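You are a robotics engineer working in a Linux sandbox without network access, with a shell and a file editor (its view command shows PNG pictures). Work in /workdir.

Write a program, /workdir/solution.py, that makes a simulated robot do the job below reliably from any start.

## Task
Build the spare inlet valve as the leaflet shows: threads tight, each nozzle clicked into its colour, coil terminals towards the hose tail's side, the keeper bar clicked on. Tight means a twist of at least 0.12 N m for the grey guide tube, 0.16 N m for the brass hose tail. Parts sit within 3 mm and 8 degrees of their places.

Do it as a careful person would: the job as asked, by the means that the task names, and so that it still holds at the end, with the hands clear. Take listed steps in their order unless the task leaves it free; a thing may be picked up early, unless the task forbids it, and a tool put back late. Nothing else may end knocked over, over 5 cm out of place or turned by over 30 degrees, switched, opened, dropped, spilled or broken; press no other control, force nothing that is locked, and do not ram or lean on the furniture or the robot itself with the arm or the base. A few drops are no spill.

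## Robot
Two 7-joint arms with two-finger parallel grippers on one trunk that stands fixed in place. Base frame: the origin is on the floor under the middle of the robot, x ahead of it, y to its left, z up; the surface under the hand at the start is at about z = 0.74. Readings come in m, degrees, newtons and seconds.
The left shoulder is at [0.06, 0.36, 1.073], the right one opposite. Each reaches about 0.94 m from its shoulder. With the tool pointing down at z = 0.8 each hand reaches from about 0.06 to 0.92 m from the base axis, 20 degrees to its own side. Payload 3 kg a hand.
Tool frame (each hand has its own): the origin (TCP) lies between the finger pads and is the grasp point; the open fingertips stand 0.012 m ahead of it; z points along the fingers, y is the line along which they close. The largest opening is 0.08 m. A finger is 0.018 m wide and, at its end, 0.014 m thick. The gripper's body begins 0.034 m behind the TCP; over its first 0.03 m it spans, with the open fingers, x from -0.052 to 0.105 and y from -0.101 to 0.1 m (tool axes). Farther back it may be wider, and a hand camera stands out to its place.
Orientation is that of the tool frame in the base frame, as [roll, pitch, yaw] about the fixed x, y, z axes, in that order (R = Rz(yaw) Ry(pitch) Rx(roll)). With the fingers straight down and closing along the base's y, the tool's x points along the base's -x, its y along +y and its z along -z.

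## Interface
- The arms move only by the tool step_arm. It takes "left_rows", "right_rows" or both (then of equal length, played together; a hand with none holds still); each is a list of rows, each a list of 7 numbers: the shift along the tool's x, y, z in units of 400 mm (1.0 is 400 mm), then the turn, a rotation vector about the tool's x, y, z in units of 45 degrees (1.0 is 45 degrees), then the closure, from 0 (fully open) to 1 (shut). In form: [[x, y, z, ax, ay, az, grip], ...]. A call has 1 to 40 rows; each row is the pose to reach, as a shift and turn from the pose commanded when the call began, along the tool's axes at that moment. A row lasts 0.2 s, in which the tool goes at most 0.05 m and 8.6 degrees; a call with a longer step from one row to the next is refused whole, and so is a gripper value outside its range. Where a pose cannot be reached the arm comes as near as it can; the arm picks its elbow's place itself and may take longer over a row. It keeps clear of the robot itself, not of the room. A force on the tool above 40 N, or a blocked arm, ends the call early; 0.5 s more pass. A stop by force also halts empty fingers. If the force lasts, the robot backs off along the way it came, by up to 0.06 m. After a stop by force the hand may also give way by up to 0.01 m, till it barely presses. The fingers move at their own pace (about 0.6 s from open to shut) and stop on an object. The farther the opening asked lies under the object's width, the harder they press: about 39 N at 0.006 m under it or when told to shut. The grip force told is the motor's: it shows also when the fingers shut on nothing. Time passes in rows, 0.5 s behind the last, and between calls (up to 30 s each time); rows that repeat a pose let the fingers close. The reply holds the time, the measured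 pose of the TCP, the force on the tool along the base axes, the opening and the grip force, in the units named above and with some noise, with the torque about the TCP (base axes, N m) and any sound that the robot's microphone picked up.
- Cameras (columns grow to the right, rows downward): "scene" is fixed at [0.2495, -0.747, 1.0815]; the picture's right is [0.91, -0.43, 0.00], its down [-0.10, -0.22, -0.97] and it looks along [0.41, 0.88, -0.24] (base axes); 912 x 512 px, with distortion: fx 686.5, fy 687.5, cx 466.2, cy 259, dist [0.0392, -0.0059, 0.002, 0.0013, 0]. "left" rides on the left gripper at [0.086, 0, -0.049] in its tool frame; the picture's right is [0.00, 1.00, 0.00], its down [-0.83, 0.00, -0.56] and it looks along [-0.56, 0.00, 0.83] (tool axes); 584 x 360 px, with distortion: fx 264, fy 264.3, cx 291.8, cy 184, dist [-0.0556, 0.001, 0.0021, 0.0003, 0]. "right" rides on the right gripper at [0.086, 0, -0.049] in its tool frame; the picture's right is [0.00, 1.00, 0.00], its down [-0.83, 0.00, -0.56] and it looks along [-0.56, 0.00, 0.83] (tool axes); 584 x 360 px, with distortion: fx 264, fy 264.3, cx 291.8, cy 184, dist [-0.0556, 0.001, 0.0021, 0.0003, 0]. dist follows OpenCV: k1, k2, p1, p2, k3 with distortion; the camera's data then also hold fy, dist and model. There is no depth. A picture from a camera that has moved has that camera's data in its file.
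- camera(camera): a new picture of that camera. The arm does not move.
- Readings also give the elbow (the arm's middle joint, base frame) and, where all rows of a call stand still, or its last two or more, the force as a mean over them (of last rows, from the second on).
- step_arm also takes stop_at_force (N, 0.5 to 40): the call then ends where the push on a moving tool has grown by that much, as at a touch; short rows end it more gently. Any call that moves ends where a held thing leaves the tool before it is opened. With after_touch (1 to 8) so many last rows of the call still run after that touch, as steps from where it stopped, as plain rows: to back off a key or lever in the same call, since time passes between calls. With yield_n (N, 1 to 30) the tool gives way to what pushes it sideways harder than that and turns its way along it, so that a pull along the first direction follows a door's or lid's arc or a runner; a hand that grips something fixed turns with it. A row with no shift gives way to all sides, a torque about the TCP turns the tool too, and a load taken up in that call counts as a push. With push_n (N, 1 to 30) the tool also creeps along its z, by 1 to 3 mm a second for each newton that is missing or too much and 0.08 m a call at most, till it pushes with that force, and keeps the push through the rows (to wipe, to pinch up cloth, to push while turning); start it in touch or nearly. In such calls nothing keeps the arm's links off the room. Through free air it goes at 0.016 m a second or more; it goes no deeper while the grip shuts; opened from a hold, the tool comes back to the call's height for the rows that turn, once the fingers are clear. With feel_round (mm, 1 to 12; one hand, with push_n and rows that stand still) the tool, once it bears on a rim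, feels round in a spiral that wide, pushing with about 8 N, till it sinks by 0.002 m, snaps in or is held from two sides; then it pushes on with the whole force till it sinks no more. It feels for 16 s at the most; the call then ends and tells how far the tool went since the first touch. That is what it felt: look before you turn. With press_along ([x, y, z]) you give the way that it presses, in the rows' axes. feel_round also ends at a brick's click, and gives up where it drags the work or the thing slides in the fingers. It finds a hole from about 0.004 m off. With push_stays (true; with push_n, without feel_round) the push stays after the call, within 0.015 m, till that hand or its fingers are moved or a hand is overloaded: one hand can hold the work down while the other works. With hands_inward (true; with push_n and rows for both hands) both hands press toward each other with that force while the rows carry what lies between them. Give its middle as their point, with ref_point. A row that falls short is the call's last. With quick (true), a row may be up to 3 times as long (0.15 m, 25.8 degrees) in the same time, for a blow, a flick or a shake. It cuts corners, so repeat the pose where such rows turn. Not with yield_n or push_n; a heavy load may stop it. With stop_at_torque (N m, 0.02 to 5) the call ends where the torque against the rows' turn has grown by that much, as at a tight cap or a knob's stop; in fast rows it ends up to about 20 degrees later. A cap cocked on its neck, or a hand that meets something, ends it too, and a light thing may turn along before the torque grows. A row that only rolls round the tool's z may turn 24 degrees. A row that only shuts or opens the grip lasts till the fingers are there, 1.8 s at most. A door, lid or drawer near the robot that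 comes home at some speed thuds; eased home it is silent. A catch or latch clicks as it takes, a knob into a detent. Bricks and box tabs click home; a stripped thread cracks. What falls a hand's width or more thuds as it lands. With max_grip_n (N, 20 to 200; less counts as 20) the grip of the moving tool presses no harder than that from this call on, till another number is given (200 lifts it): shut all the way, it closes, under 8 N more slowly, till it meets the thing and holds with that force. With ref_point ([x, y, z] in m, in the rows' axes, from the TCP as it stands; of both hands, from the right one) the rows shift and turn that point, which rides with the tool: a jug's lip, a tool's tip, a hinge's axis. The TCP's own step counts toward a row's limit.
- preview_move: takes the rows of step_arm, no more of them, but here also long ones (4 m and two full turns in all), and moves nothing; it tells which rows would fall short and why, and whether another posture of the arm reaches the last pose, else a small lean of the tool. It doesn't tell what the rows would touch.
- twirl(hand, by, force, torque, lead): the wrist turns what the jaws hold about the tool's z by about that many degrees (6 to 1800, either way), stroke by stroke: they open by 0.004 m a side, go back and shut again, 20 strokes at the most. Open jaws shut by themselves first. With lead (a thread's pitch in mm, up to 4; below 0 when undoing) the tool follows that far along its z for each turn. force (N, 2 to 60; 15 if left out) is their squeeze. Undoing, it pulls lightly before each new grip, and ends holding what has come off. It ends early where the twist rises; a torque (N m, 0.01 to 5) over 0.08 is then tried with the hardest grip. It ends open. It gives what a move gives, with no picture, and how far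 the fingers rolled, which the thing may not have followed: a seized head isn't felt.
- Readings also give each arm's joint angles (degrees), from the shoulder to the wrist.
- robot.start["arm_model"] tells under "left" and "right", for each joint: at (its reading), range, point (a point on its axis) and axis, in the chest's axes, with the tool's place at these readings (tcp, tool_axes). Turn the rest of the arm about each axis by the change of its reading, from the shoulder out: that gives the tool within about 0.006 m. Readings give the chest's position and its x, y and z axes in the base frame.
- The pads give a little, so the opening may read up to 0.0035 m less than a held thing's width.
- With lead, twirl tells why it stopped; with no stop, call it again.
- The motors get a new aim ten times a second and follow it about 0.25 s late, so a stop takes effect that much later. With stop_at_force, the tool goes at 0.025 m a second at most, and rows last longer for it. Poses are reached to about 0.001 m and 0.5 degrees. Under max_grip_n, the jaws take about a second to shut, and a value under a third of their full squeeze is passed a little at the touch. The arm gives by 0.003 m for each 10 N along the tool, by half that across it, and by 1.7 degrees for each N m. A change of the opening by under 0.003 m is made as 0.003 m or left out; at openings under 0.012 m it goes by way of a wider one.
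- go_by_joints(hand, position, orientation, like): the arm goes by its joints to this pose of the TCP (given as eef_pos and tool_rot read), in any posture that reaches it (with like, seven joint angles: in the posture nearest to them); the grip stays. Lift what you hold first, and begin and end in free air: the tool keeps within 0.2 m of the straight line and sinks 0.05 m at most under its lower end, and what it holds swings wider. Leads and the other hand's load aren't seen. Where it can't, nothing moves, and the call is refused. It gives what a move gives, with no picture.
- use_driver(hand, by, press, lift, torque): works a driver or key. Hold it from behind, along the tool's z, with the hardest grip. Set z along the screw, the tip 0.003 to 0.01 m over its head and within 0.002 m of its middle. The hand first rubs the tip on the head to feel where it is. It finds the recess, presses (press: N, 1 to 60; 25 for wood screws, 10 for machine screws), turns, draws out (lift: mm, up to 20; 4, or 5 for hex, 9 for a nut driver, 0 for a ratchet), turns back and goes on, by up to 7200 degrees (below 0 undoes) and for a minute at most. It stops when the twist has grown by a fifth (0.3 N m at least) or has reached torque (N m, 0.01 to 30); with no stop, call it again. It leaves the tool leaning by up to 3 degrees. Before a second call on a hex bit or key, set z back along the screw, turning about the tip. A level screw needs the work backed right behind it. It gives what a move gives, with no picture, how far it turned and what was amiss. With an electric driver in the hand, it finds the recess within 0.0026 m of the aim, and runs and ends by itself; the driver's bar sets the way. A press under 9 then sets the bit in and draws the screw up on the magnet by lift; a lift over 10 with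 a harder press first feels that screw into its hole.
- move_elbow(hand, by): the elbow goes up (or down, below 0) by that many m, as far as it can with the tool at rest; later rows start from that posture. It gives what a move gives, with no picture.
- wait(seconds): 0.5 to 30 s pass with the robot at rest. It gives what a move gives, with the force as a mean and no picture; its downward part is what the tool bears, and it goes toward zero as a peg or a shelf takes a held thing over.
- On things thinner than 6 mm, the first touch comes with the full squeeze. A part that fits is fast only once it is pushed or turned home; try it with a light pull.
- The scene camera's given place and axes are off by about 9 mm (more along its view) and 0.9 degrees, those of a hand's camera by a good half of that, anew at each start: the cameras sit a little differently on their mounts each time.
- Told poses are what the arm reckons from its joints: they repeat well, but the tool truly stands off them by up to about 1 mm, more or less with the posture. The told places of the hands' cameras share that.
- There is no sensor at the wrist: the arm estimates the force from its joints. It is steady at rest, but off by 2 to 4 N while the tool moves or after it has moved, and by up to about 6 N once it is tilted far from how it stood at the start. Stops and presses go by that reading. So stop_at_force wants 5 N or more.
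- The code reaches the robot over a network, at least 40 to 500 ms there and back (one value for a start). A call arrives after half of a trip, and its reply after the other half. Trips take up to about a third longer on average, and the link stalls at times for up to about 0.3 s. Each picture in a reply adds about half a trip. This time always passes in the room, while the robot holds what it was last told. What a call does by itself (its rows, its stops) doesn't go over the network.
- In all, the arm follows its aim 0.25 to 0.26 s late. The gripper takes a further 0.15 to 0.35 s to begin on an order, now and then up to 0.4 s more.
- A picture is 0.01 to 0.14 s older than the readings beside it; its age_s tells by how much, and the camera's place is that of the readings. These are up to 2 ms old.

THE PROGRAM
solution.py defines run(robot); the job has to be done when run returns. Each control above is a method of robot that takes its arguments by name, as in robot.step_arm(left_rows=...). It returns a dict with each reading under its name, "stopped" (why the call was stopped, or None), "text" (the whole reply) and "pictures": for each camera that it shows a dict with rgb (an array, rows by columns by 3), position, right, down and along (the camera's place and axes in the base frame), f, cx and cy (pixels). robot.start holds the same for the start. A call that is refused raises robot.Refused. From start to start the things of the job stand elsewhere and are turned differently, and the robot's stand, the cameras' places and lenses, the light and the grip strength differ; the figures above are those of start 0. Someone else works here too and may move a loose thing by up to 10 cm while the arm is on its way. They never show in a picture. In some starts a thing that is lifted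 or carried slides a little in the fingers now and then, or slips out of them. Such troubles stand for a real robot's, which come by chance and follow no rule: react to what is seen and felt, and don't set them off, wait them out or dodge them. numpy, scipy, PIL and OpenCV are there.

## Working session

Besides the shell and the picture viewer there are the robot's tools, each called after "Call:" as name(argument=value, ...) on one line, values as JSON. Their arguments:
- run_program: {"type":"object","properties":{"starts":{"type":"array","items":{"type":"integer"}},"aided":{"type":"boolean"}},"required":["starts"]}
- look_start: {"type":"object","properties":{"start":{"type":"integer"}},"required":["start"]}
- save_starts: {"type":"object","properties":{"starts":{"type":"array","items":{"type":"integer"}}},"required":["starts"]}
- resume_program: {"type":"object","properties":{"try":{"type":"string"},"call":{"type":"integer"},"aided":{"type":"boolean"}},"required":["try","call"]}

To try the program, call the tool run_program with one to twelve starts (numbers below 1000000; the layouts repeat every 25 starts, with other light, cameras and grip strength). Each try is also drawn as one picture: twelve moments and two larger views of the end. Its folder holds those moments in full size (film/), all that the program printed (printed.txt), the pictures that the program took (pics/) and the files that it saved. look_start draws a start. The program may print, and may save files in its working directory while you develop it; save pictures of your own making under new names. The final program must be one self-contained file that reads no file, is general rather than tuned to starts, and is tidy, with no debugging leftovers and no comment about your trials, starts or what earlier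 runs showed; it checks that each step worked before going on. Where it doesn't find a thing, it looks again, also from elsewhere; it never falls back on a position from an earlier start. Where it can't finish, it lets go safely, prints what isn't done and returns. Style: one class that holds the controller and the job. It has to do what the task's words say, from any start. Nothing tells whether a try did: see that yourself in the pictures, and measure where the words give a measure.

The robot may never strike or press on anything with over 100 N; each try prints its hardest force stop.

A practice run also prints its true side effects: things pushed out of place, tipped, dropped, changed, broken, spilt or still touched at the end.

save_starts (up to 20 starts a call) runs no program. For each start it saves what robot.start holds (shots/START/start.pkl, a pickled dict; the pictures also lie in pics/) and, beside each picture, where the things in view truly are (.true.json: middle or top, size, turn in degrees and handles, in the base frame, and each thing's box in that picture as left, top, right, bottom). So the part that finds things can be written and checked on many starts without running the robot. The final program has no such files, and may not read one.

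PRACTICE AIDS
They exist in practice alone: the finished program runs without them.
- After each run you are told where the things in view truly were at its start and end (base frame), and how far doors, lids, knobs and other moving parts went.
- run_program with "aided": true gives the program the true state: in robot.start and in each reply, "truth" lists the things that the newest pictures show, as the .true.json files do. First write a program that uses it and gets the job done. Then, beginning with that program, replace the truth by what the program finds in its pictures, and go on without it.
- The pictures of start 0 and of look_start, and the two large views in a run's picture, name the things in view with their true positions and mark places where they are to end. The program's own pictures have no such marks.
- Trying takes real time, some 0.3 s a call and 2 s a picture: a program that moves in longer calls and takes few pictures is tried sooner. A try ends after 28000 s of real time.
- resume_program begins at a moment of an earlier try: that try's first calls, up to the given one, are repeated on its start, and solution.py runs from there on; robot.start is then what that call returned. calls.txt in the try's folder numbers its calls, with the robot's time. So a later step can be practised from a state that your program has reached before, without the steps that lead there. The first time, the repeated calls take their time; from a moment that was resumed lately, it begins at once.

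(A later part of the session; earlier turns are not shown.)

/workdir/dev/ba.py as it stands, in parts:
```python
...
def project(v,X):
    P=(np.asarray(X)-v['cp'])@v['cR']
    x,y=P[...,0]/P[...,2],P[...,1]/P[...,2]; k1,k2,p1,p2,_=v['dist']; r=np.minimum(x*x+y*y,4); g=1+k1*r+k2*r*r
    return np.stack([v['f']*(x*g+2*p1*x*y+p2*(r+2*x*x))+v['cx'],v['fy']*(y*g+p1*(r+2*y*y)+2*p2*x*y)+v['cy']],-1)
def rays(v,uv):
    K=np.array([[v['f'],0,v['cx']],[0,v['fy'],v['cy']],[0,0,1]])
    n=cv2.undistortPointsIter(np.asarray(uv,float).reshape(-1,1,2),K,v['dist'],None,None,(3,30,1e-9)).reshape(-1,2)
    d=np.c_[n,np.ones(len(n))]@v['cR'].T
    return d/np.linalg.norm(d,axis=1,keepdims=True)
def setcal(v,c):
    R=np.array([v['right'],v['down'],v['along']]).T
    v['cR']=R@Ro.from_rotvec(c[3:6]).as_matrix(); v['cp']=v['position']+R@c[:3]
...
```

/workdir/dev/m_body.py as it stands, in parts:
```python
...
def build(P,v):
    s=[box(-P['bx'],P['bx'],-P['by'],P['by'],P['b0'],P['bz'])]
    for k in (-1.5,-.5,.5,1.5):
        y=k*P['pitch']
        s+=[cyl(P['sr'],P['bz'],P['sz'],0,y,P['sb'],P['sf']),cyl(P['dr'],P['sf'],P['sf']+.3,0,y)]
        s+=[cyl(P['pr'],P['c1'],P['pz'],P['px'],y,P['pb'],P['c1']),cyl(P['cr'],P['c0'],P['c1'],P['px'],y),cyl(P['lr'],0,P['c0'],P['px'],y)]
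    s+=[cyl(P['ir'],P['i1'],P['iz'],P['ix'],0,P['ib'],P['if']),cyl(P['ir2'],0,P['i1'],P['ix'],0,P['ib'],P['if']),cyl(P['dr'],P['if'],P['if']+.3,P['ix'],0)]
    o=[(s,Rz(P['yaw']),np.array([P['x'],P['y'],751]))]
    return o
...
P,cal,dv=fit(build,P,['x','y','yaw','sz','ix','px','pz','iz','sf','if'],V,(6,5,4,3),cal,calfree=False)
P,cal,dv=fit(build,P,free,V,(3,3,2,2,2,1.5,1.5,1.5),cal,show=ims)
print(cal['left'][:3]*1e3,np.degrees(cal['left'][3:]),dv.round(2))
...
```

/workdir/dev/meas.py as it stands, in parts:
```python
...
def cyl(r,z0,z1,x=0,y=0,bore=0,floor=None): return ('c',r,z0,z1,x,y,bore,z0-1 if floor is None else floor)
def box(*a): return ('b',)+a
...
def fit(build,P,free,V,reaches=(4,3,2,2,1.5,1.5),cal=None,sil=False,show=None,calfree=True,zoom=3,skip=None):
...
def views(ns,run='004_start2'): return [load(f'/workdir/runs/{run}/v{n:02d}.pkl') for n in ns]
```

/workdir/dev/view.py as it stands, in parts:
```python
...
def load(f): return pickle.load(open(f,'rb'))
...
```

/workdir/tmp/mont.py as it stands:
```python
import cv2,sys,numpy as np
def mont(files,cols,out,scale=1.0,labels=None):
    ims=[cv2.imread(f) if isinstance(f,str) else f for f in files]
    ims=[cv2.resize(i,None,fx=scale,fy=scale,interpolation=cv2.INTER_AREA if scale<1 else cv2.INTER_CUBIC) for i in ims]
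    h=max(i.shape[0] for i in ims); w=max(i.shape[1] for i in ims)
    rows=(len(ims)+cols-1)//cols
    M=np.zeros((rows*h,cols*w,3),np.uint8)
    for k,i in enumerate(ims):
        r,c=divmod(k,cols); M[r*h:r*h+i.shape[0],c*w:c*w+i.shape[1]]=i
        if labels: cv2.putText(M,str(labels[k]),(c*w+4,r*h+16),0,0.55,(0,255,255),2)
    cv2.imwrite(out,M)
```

View /workdir/tmp/a.png

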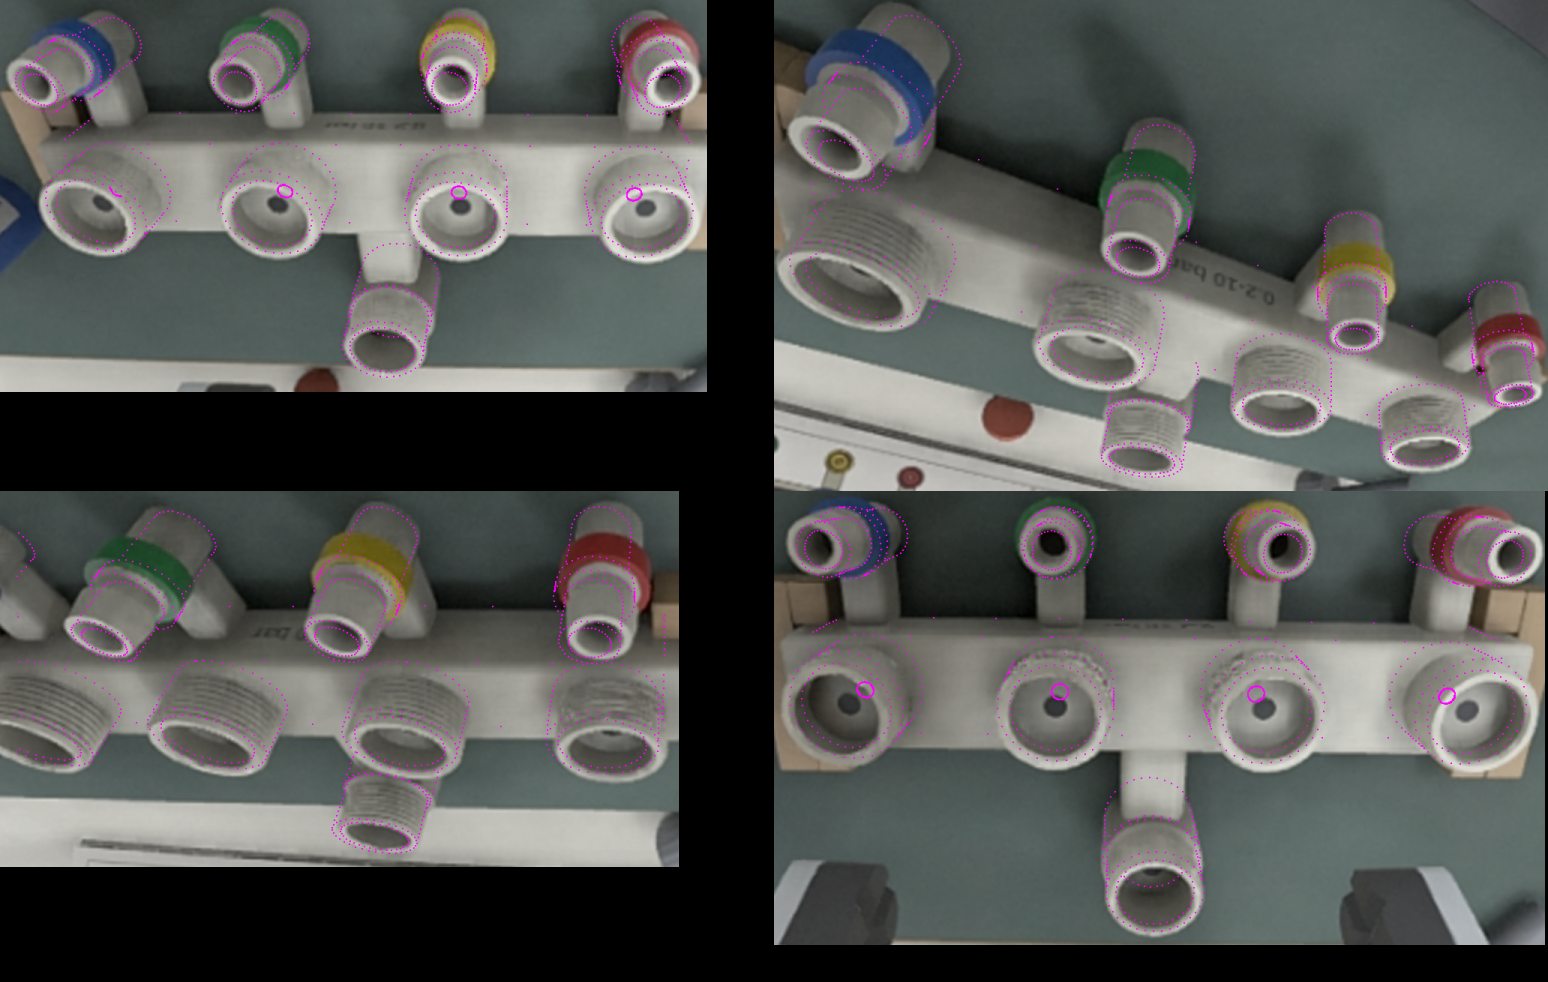

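```bash
cd /workdir/dev; sed -i "s/^P=dict(x=657.*/P=dict(x=657,y=-40,yaw=0,bx=14,by=91,b0=0,bz=24,pitch=50,sr=13.5,sz=36,sb=11,sf=28,dr=2.5,pr=6.1,pz=36,px=-36,pb=4,c0=17,c1=23,cr=8.3,lr=7,ir=12.5,i1=22,iz=36,ix=50,ib=10.5,ir2=14);P['if']=20/" m_body.py; sed -i "s/^P,cal,dv=fit(build,P,\['x','y','yaw'.*/P,cal,dv=fit(build,P,['x','y','yaw'],V,(3,3,2,2),cal)/" m_body.py; python3 m_body.py
```

```text
{'x': 657.01, 'y': -39.73, 'yaw': 0.04} mad 0.911
{'x': 658.02, 'y': -39.51, 'yaw': 0.09, 'bx': 14.56, 'by': 90.8, 'bz': 22.93, 'pitch': 50.63, 'sr': 13.44, 'sz': 36.04, 'sb': 11.0, 'sf': 28.35, 'dr': 2.26, 'pr': 5.84, 'pz': 35.08, 'px': -37.63, 'pb': 4.42, 'c0': 17.62, 'c1': 21.92, 'cr': 8.09, 'lr': 6.93, 'ir': 12.56, 'i1': 20.94, 'iz': 36.06, 'ix': 50.31, 'ib': 10.07, 'ir2': 14.0, 'if': 17.25} mad 0.731
[-1.09824226  0.17154679 -3.91316715] [ 0.24895425  0.19246815 -0.62995532] [[ 0.   -0.02 -0.06]
 [ 0.04 -0.09 -0.08]
 [-0.16  0.02  0.05]
 [ 0.18 -0.02  0.05]
 [ 0.14  0.18 -0.21]
 [ 0.03 -0.02 -0.  ]
 [-0.08 -0.2   0.01]
 [-0.18 -0.02  0.  ]
 [ 0.16  0.1  -0.  ]
 [-0.07  0.   -0.  ]
 [-0.06  0.08  0.07]]
```

View /workdir/tmp/a.png

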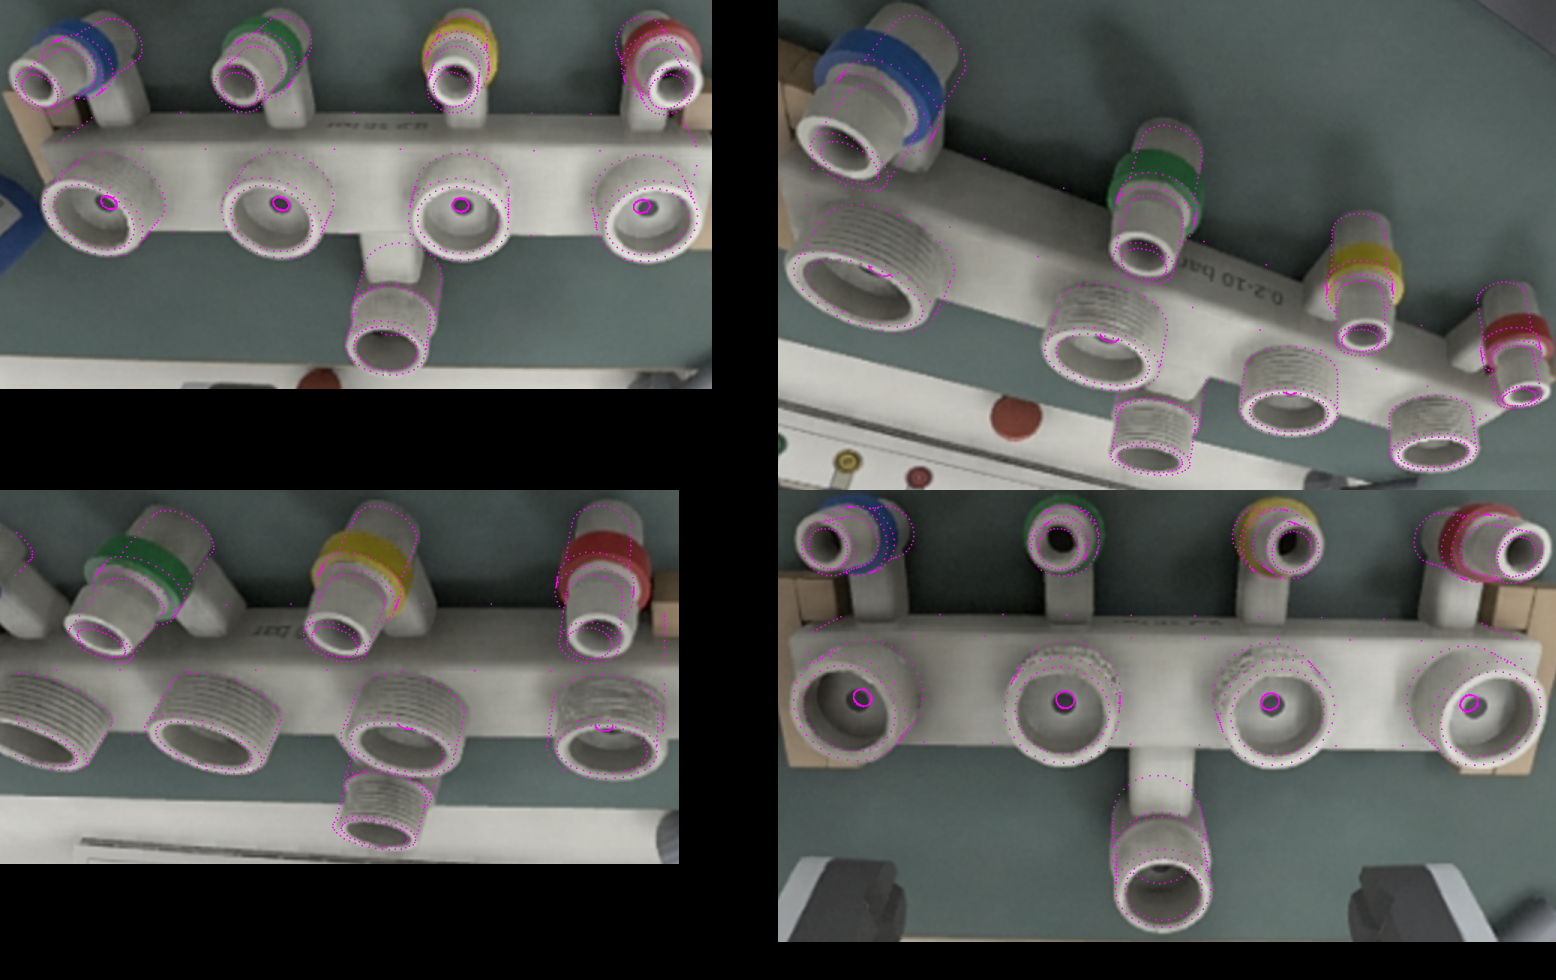

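```bash
cd /workdir/dev; cat > m_dots.py <<'E'
from meas import *
cal=pickle.load(open('/workdir/dev/cal2.pkl','rb'))['left']
V=views([1,2,3,4,5,7,8,11]); obs=[]
X0=np.array([[.658,-.04+k*.051,.780] for k in(-1.5,-.5,.5,1.5)])
for vi,v in enumerate(V):
    setcal(v,cal); g=cv2.cvtColor(v['rgb'],cv2.COLOR_RGB2GRAY).astype(np.float32); dog=cv2.GaussianBlur(g,(0,0),4)-cv2.GaussianBlur(g,(0,0),2)
    for k,u in enumerate(project(v,X0)):
        x,y=u.round().astype(int)
        if not(20<x<560 and 20<y<265) or np.linalg.norm(X0[k]-v['cp'])*.78>(v['cp']-X0[k])[2]: continue
        w=dog[y-6:y+7,x-6:x+7]; j,i=np.unravel_index(w.argmax(),w.shape); x+=i-6;y+=j-6
        w=g[y-7:y+8,x-7:x+8]; th=w[7,7]+25; lab=cv2.connectedComponents((w<th).astype(np.uint8))[1]; m=lab==lab[7,7]
        if m[0].any() or m[-1].any() or m[:,0].any() or m[:,-1].any(): continue
        wt=np.clip(th+15-w,0,30)*cv2.dilate(m.astype(np.uint8),np.ones((3,3))); yy,xx=np.mgrid[-7:8,-7:8]
        obs.append((vi,k,[x+(wt*xx).sum()/wt.sum(),y+(wt*yy).sum()/wt.sum()]))
def res(z):
    for v in V:setcal(v,z[12:])
    return np.r_[np.concatenate([project(V[vi],z[3*k:3*k+3])-u for vi,k,u in obs]),(z[12:]-cal)*[300,300,300,100,100,100]]
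r=least_squares(res,np.r_[X0.ravel(),cal],x_scale=.001,loss='soft_l1',f_scale=.5)
print((r.x*1e3).reshape(-1,3).round(2),len(obs),r.fun.round(1))
E
python3 m_dots.py
```

```text
[[ 6.5932e+02 -1.1799e+02  7.7755e+02]
 [ 6.5899e+02 -6.5380e+01  7.7934e+02]
 [ 6.5899e+02 -1.3480e+01  7.7934e+02]
 [ 6.5903e+02  3.8530e+01  7.7935e+02]
 [-1.1200e+00 -2.3000e-01 -4.2900e+00]
 [ 1.0400e+00  2.8100e+00 -1.0940e+01]] 21 [-0.   0.   0.1  0.1 -0.   0.1 -0.   0.   0.  -0.  -0.1 -0.1 -0.1 -0.
 -0.1 -0.1  0.2  0.4  0.2  0.4 -0.3  0.1 -0.3  0.   0.2 -0.2  0.1 -0.2
  0.1 -0.1  0.3 -0.1 -0.1  0.1  0.1 -0.1 -0.1  0.1 -0.   0.  -0.  -0.1
  0.  -0.   0.1 -0.1  0.   0. ]
```

```bash
cd /workdir/dev; sed -i "s/^P=dict(x=657.*/P=dict(x=659,y=-39.5,yaw=0,bx=15,by=93,b0=0,bz=23,pitch=52,sr=13.5,sz=35,sb=11,sf=28,dr=2.5,pr=6.1,pz=34,px=-38,pb=4,c0=16,c1=22,cr=8.3,lr=7,ir=12.5,i1=22,iz=36,ix=50,ib=10.5,ir2=14);P['if']=20/" m_body.py; python3 m_body.py
```

```text
{'x': 658.92, 'y': -39.33, 'yaw': 0.07} mad 0.778
{'x': 659.06, 'y': -39.43, 'yaw': 0.03, 'bx': 15.61, 'by': 93.11, 'bz': 22.24, 'pitch': 51.97, 'sr': 13.81, 'sz': 35.63, 'sb': 10.42, 'sf': 28.33, 'dr': 2.88, 'pr': 5.59, 'pz': 34.54, 'px': -38.84, 'pb': 5.18, 'c0': 19.06, 'c1': 21.2, 'cr': 8.43, 'lr': 7.49, 'ir': 13.08, 'i1': 20.37, 'iz': 35.59, 'ix': 51.9, 'ib': 10.06, 'ir2': 14.51, 'if': 19.13} mad 0.365
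[-1.06154581  0.44831145 -4.68633982] [ 0.27459612  0.14545144 -0.6882951 ] [[-0.03 -0.09  0.17]
 [ 0.18  0.08  0.09]
 [-0.07 -0.22 -0.09]
 [ 0.04  0.07  0.05]
 [-0.08  0.03 -0.08]
 [ 0.02 -0.03 -0.07]
 [-0.    0.11 -0.04]
 [-0.06  0.02 -0.27]
 [-0.07 -0.11  0.08]
 [ 0.1   0.03  0.18]
 [-0.03  0.11  0.01]]
```

View /workdir/tmp/a.png

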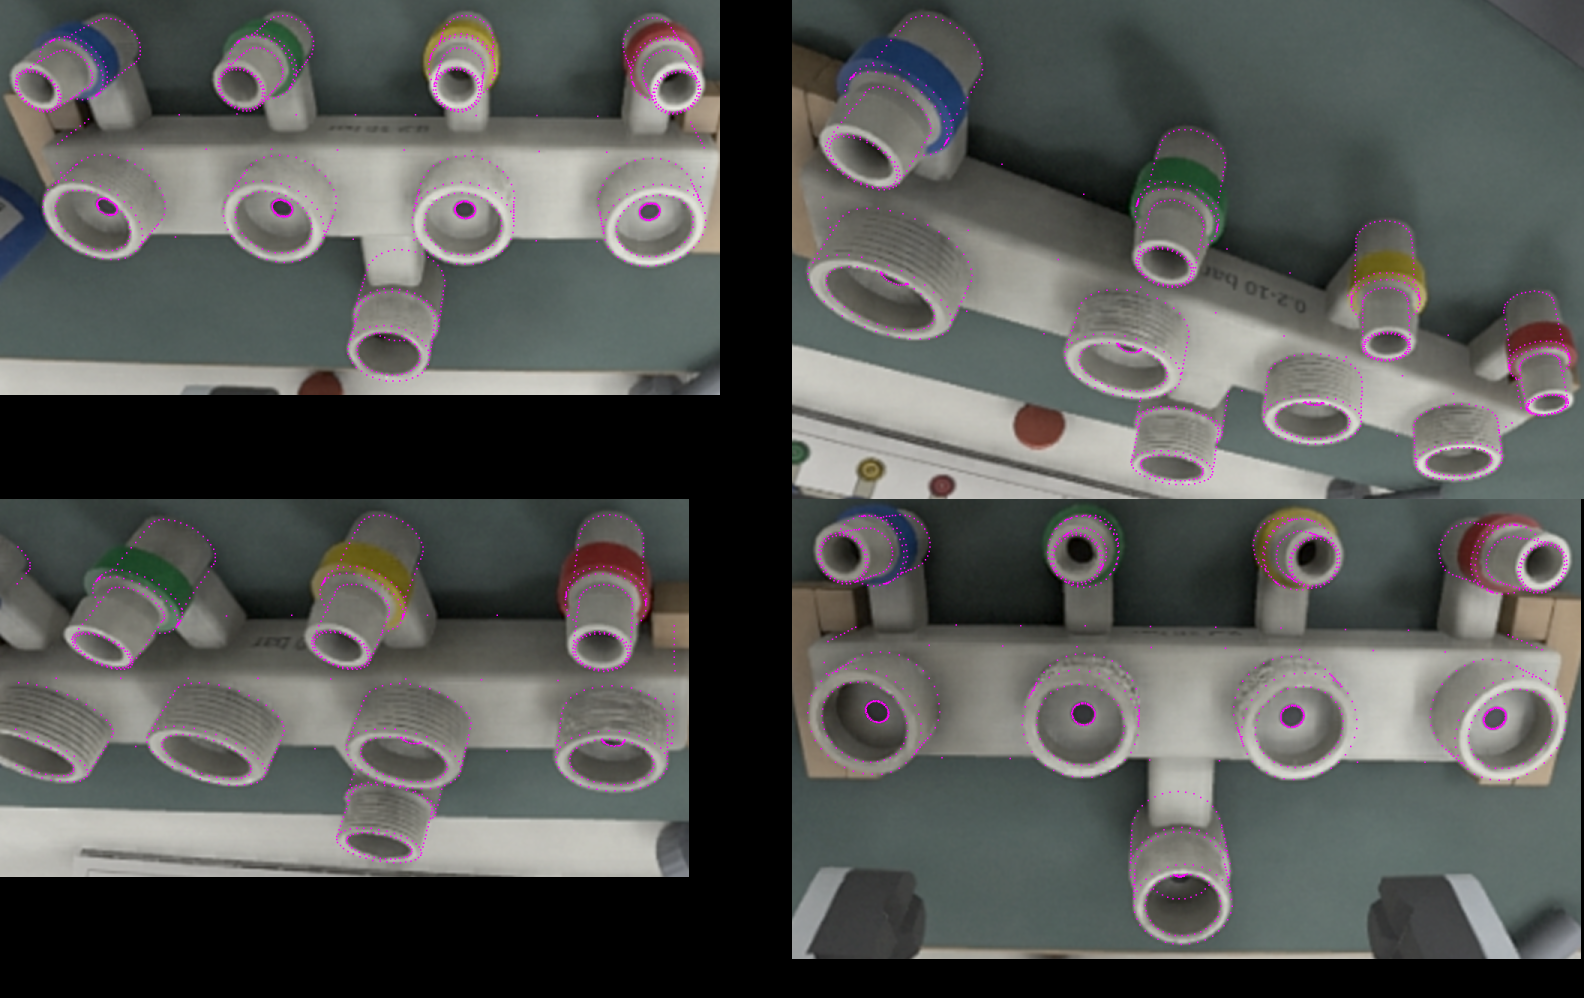

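```bash
cd /workdir/dev; sed -i "s/^P=dict(x=657.*//; s/^P=dict(x=659.*/P=dict(x=659,y=-39.5,yaw=0,bx=15,by=93,b0=0,bz=22.5,pitch=52,sr=13.5,sz=35.6,sb=10.5,sf=28.3,dr=2.8,pr=6.3,pz=34.5,px=-39,pb=4.1,c0=15,c1=21.5,cr=8.4,lr=7.3,ir=12.8,i1=21,iz=35.6,ix=52,ib=10.3,ir2=14.3);P['if']=21/" m_body.py; sed -i "s/^P,cal,dv=fit(build,P,free,V,(3,3,2,2,2,/P,cal,dv=fit(build,P,free,V,(2,2,2,1.5,1.5,1.5,/; s/V,(3,3,2,2),cal/V,(2,2,2),cal/" m_body.py; sed -i "s/^cal=pickle.load(open('\/workdir\/dev\/cal2.pkl'/cal=pickle.load(open('\/workdir\/dev\/cal2b.pkl'/" m_body.py; python3 m_body.py | head -3
cat > m_parts.py <<'E'
from meas import *
cal=pickle.load(open('/workdir/dev/cal2b.pkl','rb'))
def place(P): return Rz(P['yaw'])@Ry(P['tilt']),np.array([P['x'],P['y'],P['z']])
ims=[]
def run(name,shape,P,ns,pose=('x','y'),fixed=(),pick=(0,1)):
    P={'yaw':0,'tilt':0,'z':751,**P}; V=views(ns); b=lambda P,v:[(shape(P),)+place(P)]; print(name)
    P,_,_=fit(b,P,pose,V,(5,4,3,3,2),cal,calfree=False,sil=True); out=[]
    P,_,_=fit(b,P,list(pose)+[k for k in P if k not in('x','y','z','yaw','tilt')+tuple(fixed)],V,(3,2,2,2,1.5,1.5,1.5),cal,calfree=False,show=out,zoom=4)
    ims.extend(cv2.resize(out[i],None,fx=380/max(out[i].shape),fy=380/max(out[i].shape)) for i in pick)
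two=lambda P:[cyl(P['r1'],0,P['h1']),cyl(P['r2'],P['h1'],P['h'])]
run('strainer',two,dict(x=499,y=17.3,r1=10,h1=10,r2=4,h=28),[16,12,13,5,8,17])
run('plunger',two,dict(x=495,y=130.3,r1=10,h1=4,r2=4,h=27),[17,12,16,13,8])
run('tail',lambda P:[cyl(P['r1'],0,P['h1']),cyl(P['r2'],P['h1'],P['h'],bore=P['b'],floor=P['h1'])],dict(x=527,y=239.3,r1=17,h1=16,r2=7.5,h=40,b=5),[18,19,17,20,1,24])
run('tube',two,dict(x=599,y=195.3,r1=18,h1=15,r2=6,h=56),[20,2,9,10,7,19,17])
run('tube lying',two,dict(x=779,y=236,z=760,yaw=100,tilt=105,r1=18,h1=15,r2=6,h=56)|dict(x=807,y=205,z=758,yaw=100),[23,24,25],pose=('x','y','z','yaw','tilt'),pick=(0,)) if 0 else None
coil=lambda P:[cyl(P['r'],0,P['h'],bore=P['b']),box(-P['w'],P['w'],12,P['e'],P['z0'],P['z1'])]+[box(s*P['px']-.4,s*P['px']+.4,P['e'],P['pe'],P['p0'],P['p1']) for s in(1,-1)]
run('coil',coil,dict(x=495,y=-220,yaw=-55,r=16.5,h=30,b=6.8,w=9,e=22,z0=8,z1=22,px=5,pe=30,p0=12,p1=18)|dict(x=685,y=-187+3,yaw=-123+0),[11,3,2,5,4],pose=('x','y','yaw')) if 0 else None
bar=lambda P:[box(-P['w'],P['w'],-P['l'],P['l'],0,P['h'])]+[cyl(P['b'],P['h'],P['h']+.01,0,k*52) for k in(-1.5,-.5,.5,1.5)]
run('bar',bar,dict(x=544,y=-39.5,z=759,w=11,l=89,h=8,b=6.8),[12,13,2,4,5,8,16],pose=('x','y','z','yaw'))
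mont(ims,4,'/workdir/tmp/b.png')
E
python3 m_parts.py
```

```text
{'x': 658.99, 'y': -39.43, 'yaw': 0.02} mad 0.522
strainer
{'x': 499.24, 'y': 17.53} mad 0.403
{'x': 499.02, 'y': 17.47, 'r1': 9.84, 'h1': 10.09, 'r2': 3.96, 'h': 27.57} mad 0.36
plunger
{'x': 494.99, 'y': 130.98} mad 0.482
{'x': 494.96, 'y': 130.78, 'r1': 9.79, 'h1': 4.74, 'r2': 4.06, 'h': 26.85} mad 0.46
tail
{'x': 526.31, 'y': 239.15} mad 0.767
{'x': 526.5, 'y': 239.5, 'r1': 16.31, 'h1': 15.72, 'r2': 7.67, 'h': 40.53, 'b': 5.44} mad 0.486
tube
{'x': 598.84, 'y': 195.79} mad 0.666
{'x': 598.96, 'y': 195.98, 'r1': 17.06, 'h1': 15.07, 'r2': 6.05, 'h': 56.3} mad 0.345
bar
{'x': 544.0, 'y': -36.82, 'z': 759.82, 'yaw': -0.09} mad 0.5
{'x': 544.05, 'y': -39.45, 'z': 759.32, 'yaw': 0.04, 'w': 10.81, 'l': 91.82, 'h': 8.79, 'b': 7.43} mad 0.133Traceback (most recent call last):
  File "/workdir/dev/m_body.py", line 16, in <module>
    P,cal,dv=fit(build,P,free,V,(2,2,2,1.5,1.5,1.5,1.5,1.5,1.5),cal,show=ims)
             ~~~^^^^^^^^^^^^^^^^^^^^^^^^^^^^^^^^^^^^^^^^^^^^^^^^^^^^^^^^^^^^^
  File "/workdir/dev/meas.py", line 86, in fit
    Q=dict(P);Q[nm]+=.01;J[:,k]=du(geo(Q,v,c,dv[vi])[0])/.01
                                ~~^^^^^^^^^^^^^^^^^^^^^^
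  File "/workdir/dev/meas.py", line 84, in <lambda>
    J=np.zeros((ok.sum(),len(H))); du=lambda X2:((project(v,X2[ok]*1e-3)-u[ok])*n[ok]).sum(1)
                                                            ~~^^^^
IndexError: boolean index did not match indexed array along axis 0; size of axis is 2516 but size of corresponding boolean axis is 2480
```

View /workdir/tmp/b.png

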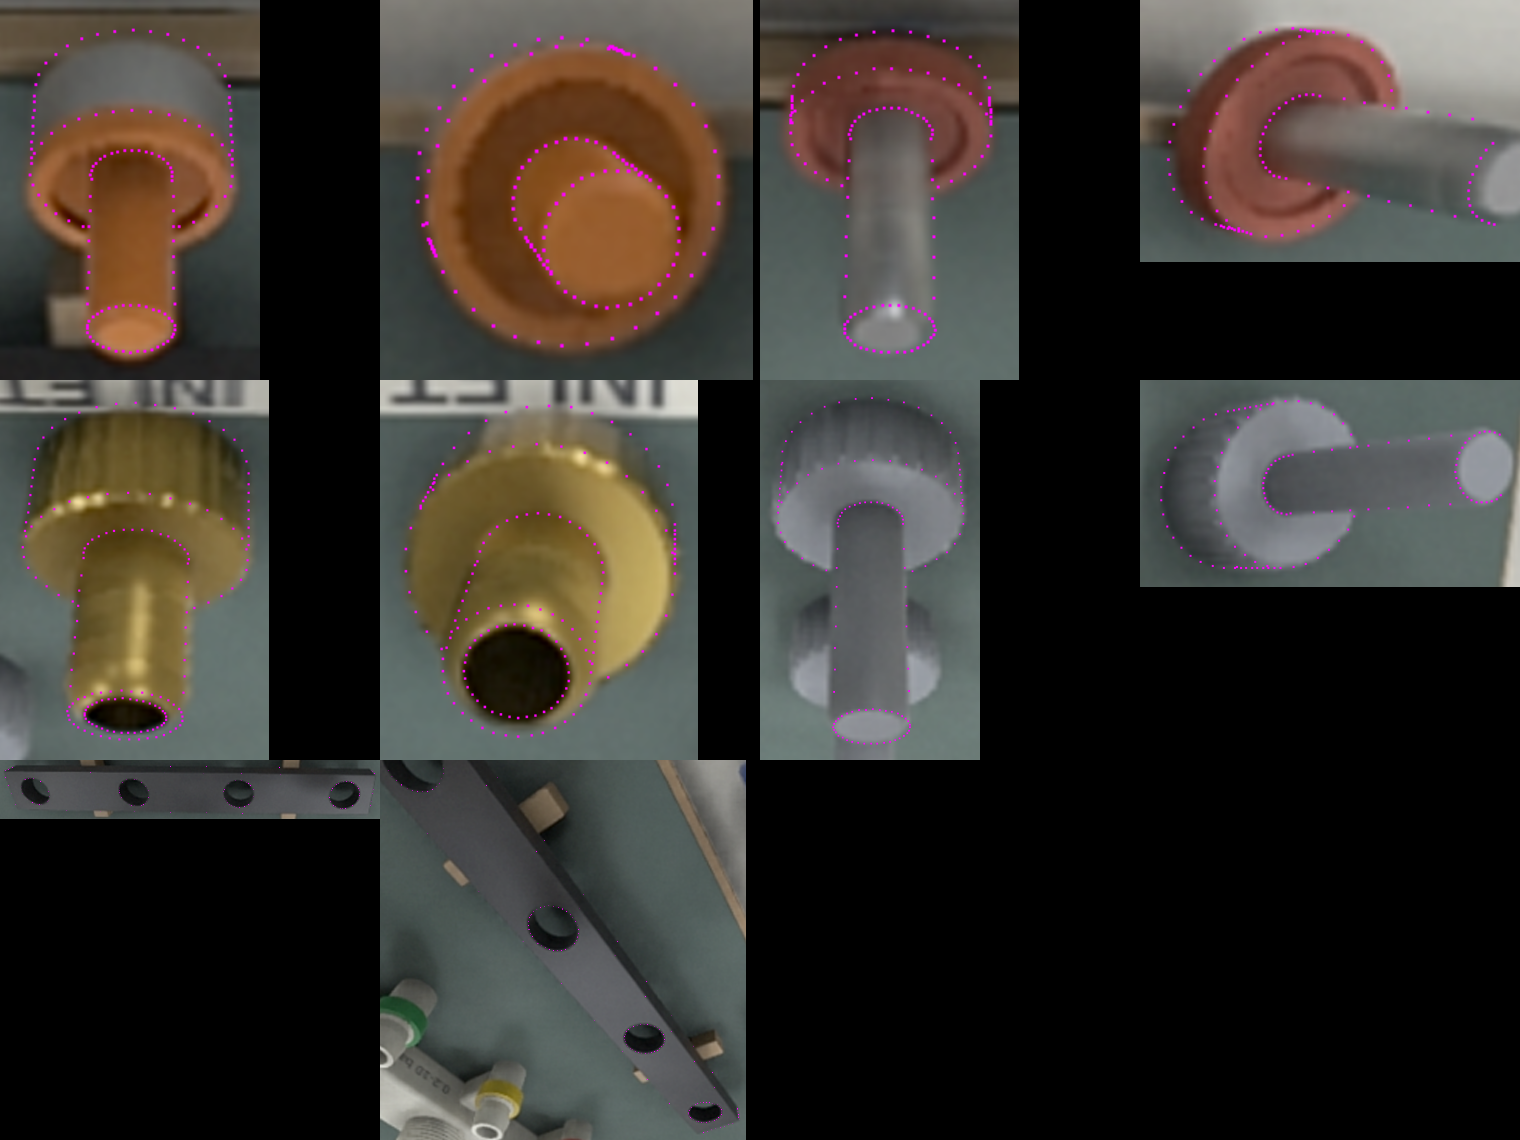

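```bash
cd /workdir/dev; sed -i "s/P\['if'\]=21/P['if']=21.3/; s/cyl(P\['ir'\],P\['i1'\],P\['iz'\],P\['ix'\],0,P\['ib'\],P\['if'\])/cyl(P['ir'],P['i1'],P['iz'],P['ix'],0,P['ib'],5)/" m_body.py; python3 m_body.py | head -3
cat > m_parts2.py <<'E'
from meas import *
cal=pickle.load(open('/workdir/dev/cal2b.pkl','rb'))
def tri(v,u,z):
    setcal(v,cal[v['hand']]); r=rays(v,[u])[0]; return v['cp']+r*(z-v['cp'][2])/r[2]
ims=[]
def add(out,pick): ims.extend(cv2.resize(out[i],None,fx=450/max(out[i].shape),fy=450/max(out[i].shape)) for i in pick)
def coil(P): return [cyl(P['r'],0,P['h'],bore=P['b']),box(12,P['e'],-P['w'],P['w'],P['z0'],P['z1'])]+[box(P['e'],P['pe'],s*P['py']-.4,s*P['py']+.4,P['p0'],P['p1']) for s in(1,-1)]
P=dict(r=16.5,h=30,b=6.8,w=9,e=22,z0=8,z1=22,py=4.7,pe=30,p0=12,p1=18,x=684,y=-180,yaw=-33,x2=603.7,y2=-238,yaw2=96,z=751.3)
def b(P,v): return [(coil(P),Rz(P['yaw']),np.array([P['x'],P['y'],P['z']])),(coil(P),Rz(P['yaw2']),np.array([P['x2'],P['y2'],P['z']]))]
P['x']=687-6.75*np.cos(np.radians(-33));P['y']=-186.5-6.75*np.sin(np.radians(-33))
V=views([1,2,3,4,5,11]);pose=['x','y','yaw','x2','y2','yaw2']
P,_,_=fit(b,P,['x','y','x2','y2'],V,(5,4,3,2),cal,calfree=False,sil=True)
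V2=views([29,30,31])
P,c2,_=fit(b,P,[],V2,(14,12,10,8,6,4,3,2,2),cal,sil=True); cal['right']=c2['right']; out=[]
P,c2,_=fit(b,P,[k for k in P if k!='z'],V2+V,(3,3,2,2,2,1.5,1.5),cal,show=out); add(out,(0,1,2)); cal['right']=c2['right']; print(c2)
def b(P,v):
    R=Rz(P['yaw'])@Ry(P['tilt'])@Rz(P['roll']); return [(coil(P),R,np.array([P['x'],P['y'],P['z']])-R[:,2]*15)]
Q=dict(P,x=463,y=-58,z=757,yaw=2,tilt=90,roll=67); V=views([14,15,5,13,12,1]);out=[]; pose=['x','y','z','yaw','tilt','roll']
Q,_,_=fit(b,Q,pose,V,(6,5,4,3,2),cal,calfree=False,sil=True)
Q,_,_=fit(b,Q,pose+['z0','z1','p0','p1','e','pe'],V,(4,3,3,2,2,1.5),cal,calfree=False,show=out);add(out,(0,1))
def b(P,v):
    R=Rz(P['yaw'])@Ry(P['tilt']); return [([cyl(P['r1'],0,P['h1']),cyl(P['r2'],P['h1'],P['h'])],R,np.array([P['x'],P['y'],P['z']])-R[:,2]*10)]
Q=dict(x=635,y=-365.5,z=747.5,yaw=28,tilt=90,r1=3.7,h1=8.5,r2=7,h=20);V=views([27,28]);out=[];pose=['x','y','z','yaw','tilt']
Q,_,_=fit(b,Q,['x','y','yaw'],V,(8,6,5,4,3,2),cal,calfree=False,sil=True)
Q,_,_=fit(b,Q,pose+['r1','h1','r2','h'],V,(3,2,2,1.5,1.5),cal,calfree=False,show=out,zoom=5);add(out,(0,1))
mont(ims,4,'/workdir/tmp/b.png')
pickle.dump(cal,open('/workdir/dev/cal2c.pkl','wb'))
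# orthographic picture of the board, 1 mm per pixel
v=views([1])[0]; setcal(v,cal['left']); gx,gy=np.mgrid[880:430:-1,330:-430:-1]
o=[]
for z in(.7513,.763):
    u=project(v,np.stack([gx*1e-3,gy*1e-3,z+0*gx],-1)).astype(np.float32); im=cv2.remap(v['rgb'][...,::-1],u[...,0],u[...,1],cv2.INTER_CUBIC)
    im=cv2.resize(im,None,fx=2,fy=2)
    for x in range(-200,220,50): cv2.line(im,(0,2*(880-659-x)),(12,2*(880-659-x)),(0,0,255)); cv2.putText(im,str(x),(14,2*(880-659-x)+4),0,.4,(0,0,255))
    for y in range(-350,360,50): cv2.line(im,(2*(330+39-y),0),(2*(330+39-y),12),(0,0,255)); cv2.putText(im,str(y),(2*(330+39-y)-10,24),0,.4,(0,0,255))
    o.append(im)
cv2.imwrite('/workdir/tmp/a.png',o[0])
E
python3 m_parts2.py
```

```text
{'x': 658.99, 'y': -39.43, 'yaw': 0.02} mad 0.524
{'x': 659.03, 'y': -39.42, 'yaw': 0.01, 'bx': 15.57, 'by': 92.17, 'bz': 21.77, 'pitch': 51.98, 'sr': 13.87, 'sz': 35.01, 'sb': 10.42, 'sf': 27.74, 'dr': 2.88, 'pr': 6.26, 'pz': 33.91, 'px': -39.91, 'pb': 4.43, 'c0': 12.35, 'c1': 22.05, 'cr': 8.6, 'lr': 7.61, 'ir': 12.91, 'i1': 20.7, 'iz': 35.03, 'ix': 51.99, 'ib': 10.08, 'ir2': 14.56, 'if': 21.58} mad 0.231
[-0.81493255 -0.08081387 -4.17562375] [ 0.20658462  0.0748025  -0.68629051] [[ 0.14 -0.07  0.09]
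{'x': 680.46, 'y': -181.83, 'x2': 603.78, 'y2': -238.24} mad 0.527
{} mad 0.752
{'r': 16.41, 'h': 28.29, 'b': 6.82, 'w': 8.66, 'e': 21.7, 'z0': 7.6, 'z1': 20.38, 'py': 4.88, 'pe': 30.0, 'p0': 11.15, 'p1': 17.29, 'x': 680.09, 'y': -183.07, 'yaw': -33.68, 'x2': 602.89, 'y2': -238.61, 'yaw2': 95.59} mad 0.273
{'left': array([-0.00216895, -0.00079015, -0.00489189,  0.00192799,  0.00462955,
       -0.00913642]), 'right': array([ 0.00121676,  0.00425935,  0.01250047,  0.00040691, -0.0099022 ,
       -0.00450375])}
{'x': 464.56, 'y': -58.22, 'z': 756.19, 'yaw': 2.6, 'tilt': 91.6, 'roll': 75.3} mad 0.362
{'x': 464.6, 'y': -58.07, 'z': 756.1, 'yaw': 2.04, 'tilt': 90.58, 'roll': 75.76, 'z0': 7.34, 'z1': 20.5, 'p0': 10.69, 'p1': 16.89, 'e': 21.9, 'pe': 29.75} mad 0.33
{'x': 633.94, 'y': -365.1, 'yaw': 28.28} mad 0.514
{'x': 634.4, 'y': -364.8, 'z': 745.47, 'yaw': 27.85, 'tilt': 91.32, 'r1': 3.58, 'h1': 8.25, 'r2': 6.96, 'h': 18.78} mad 0.284
```

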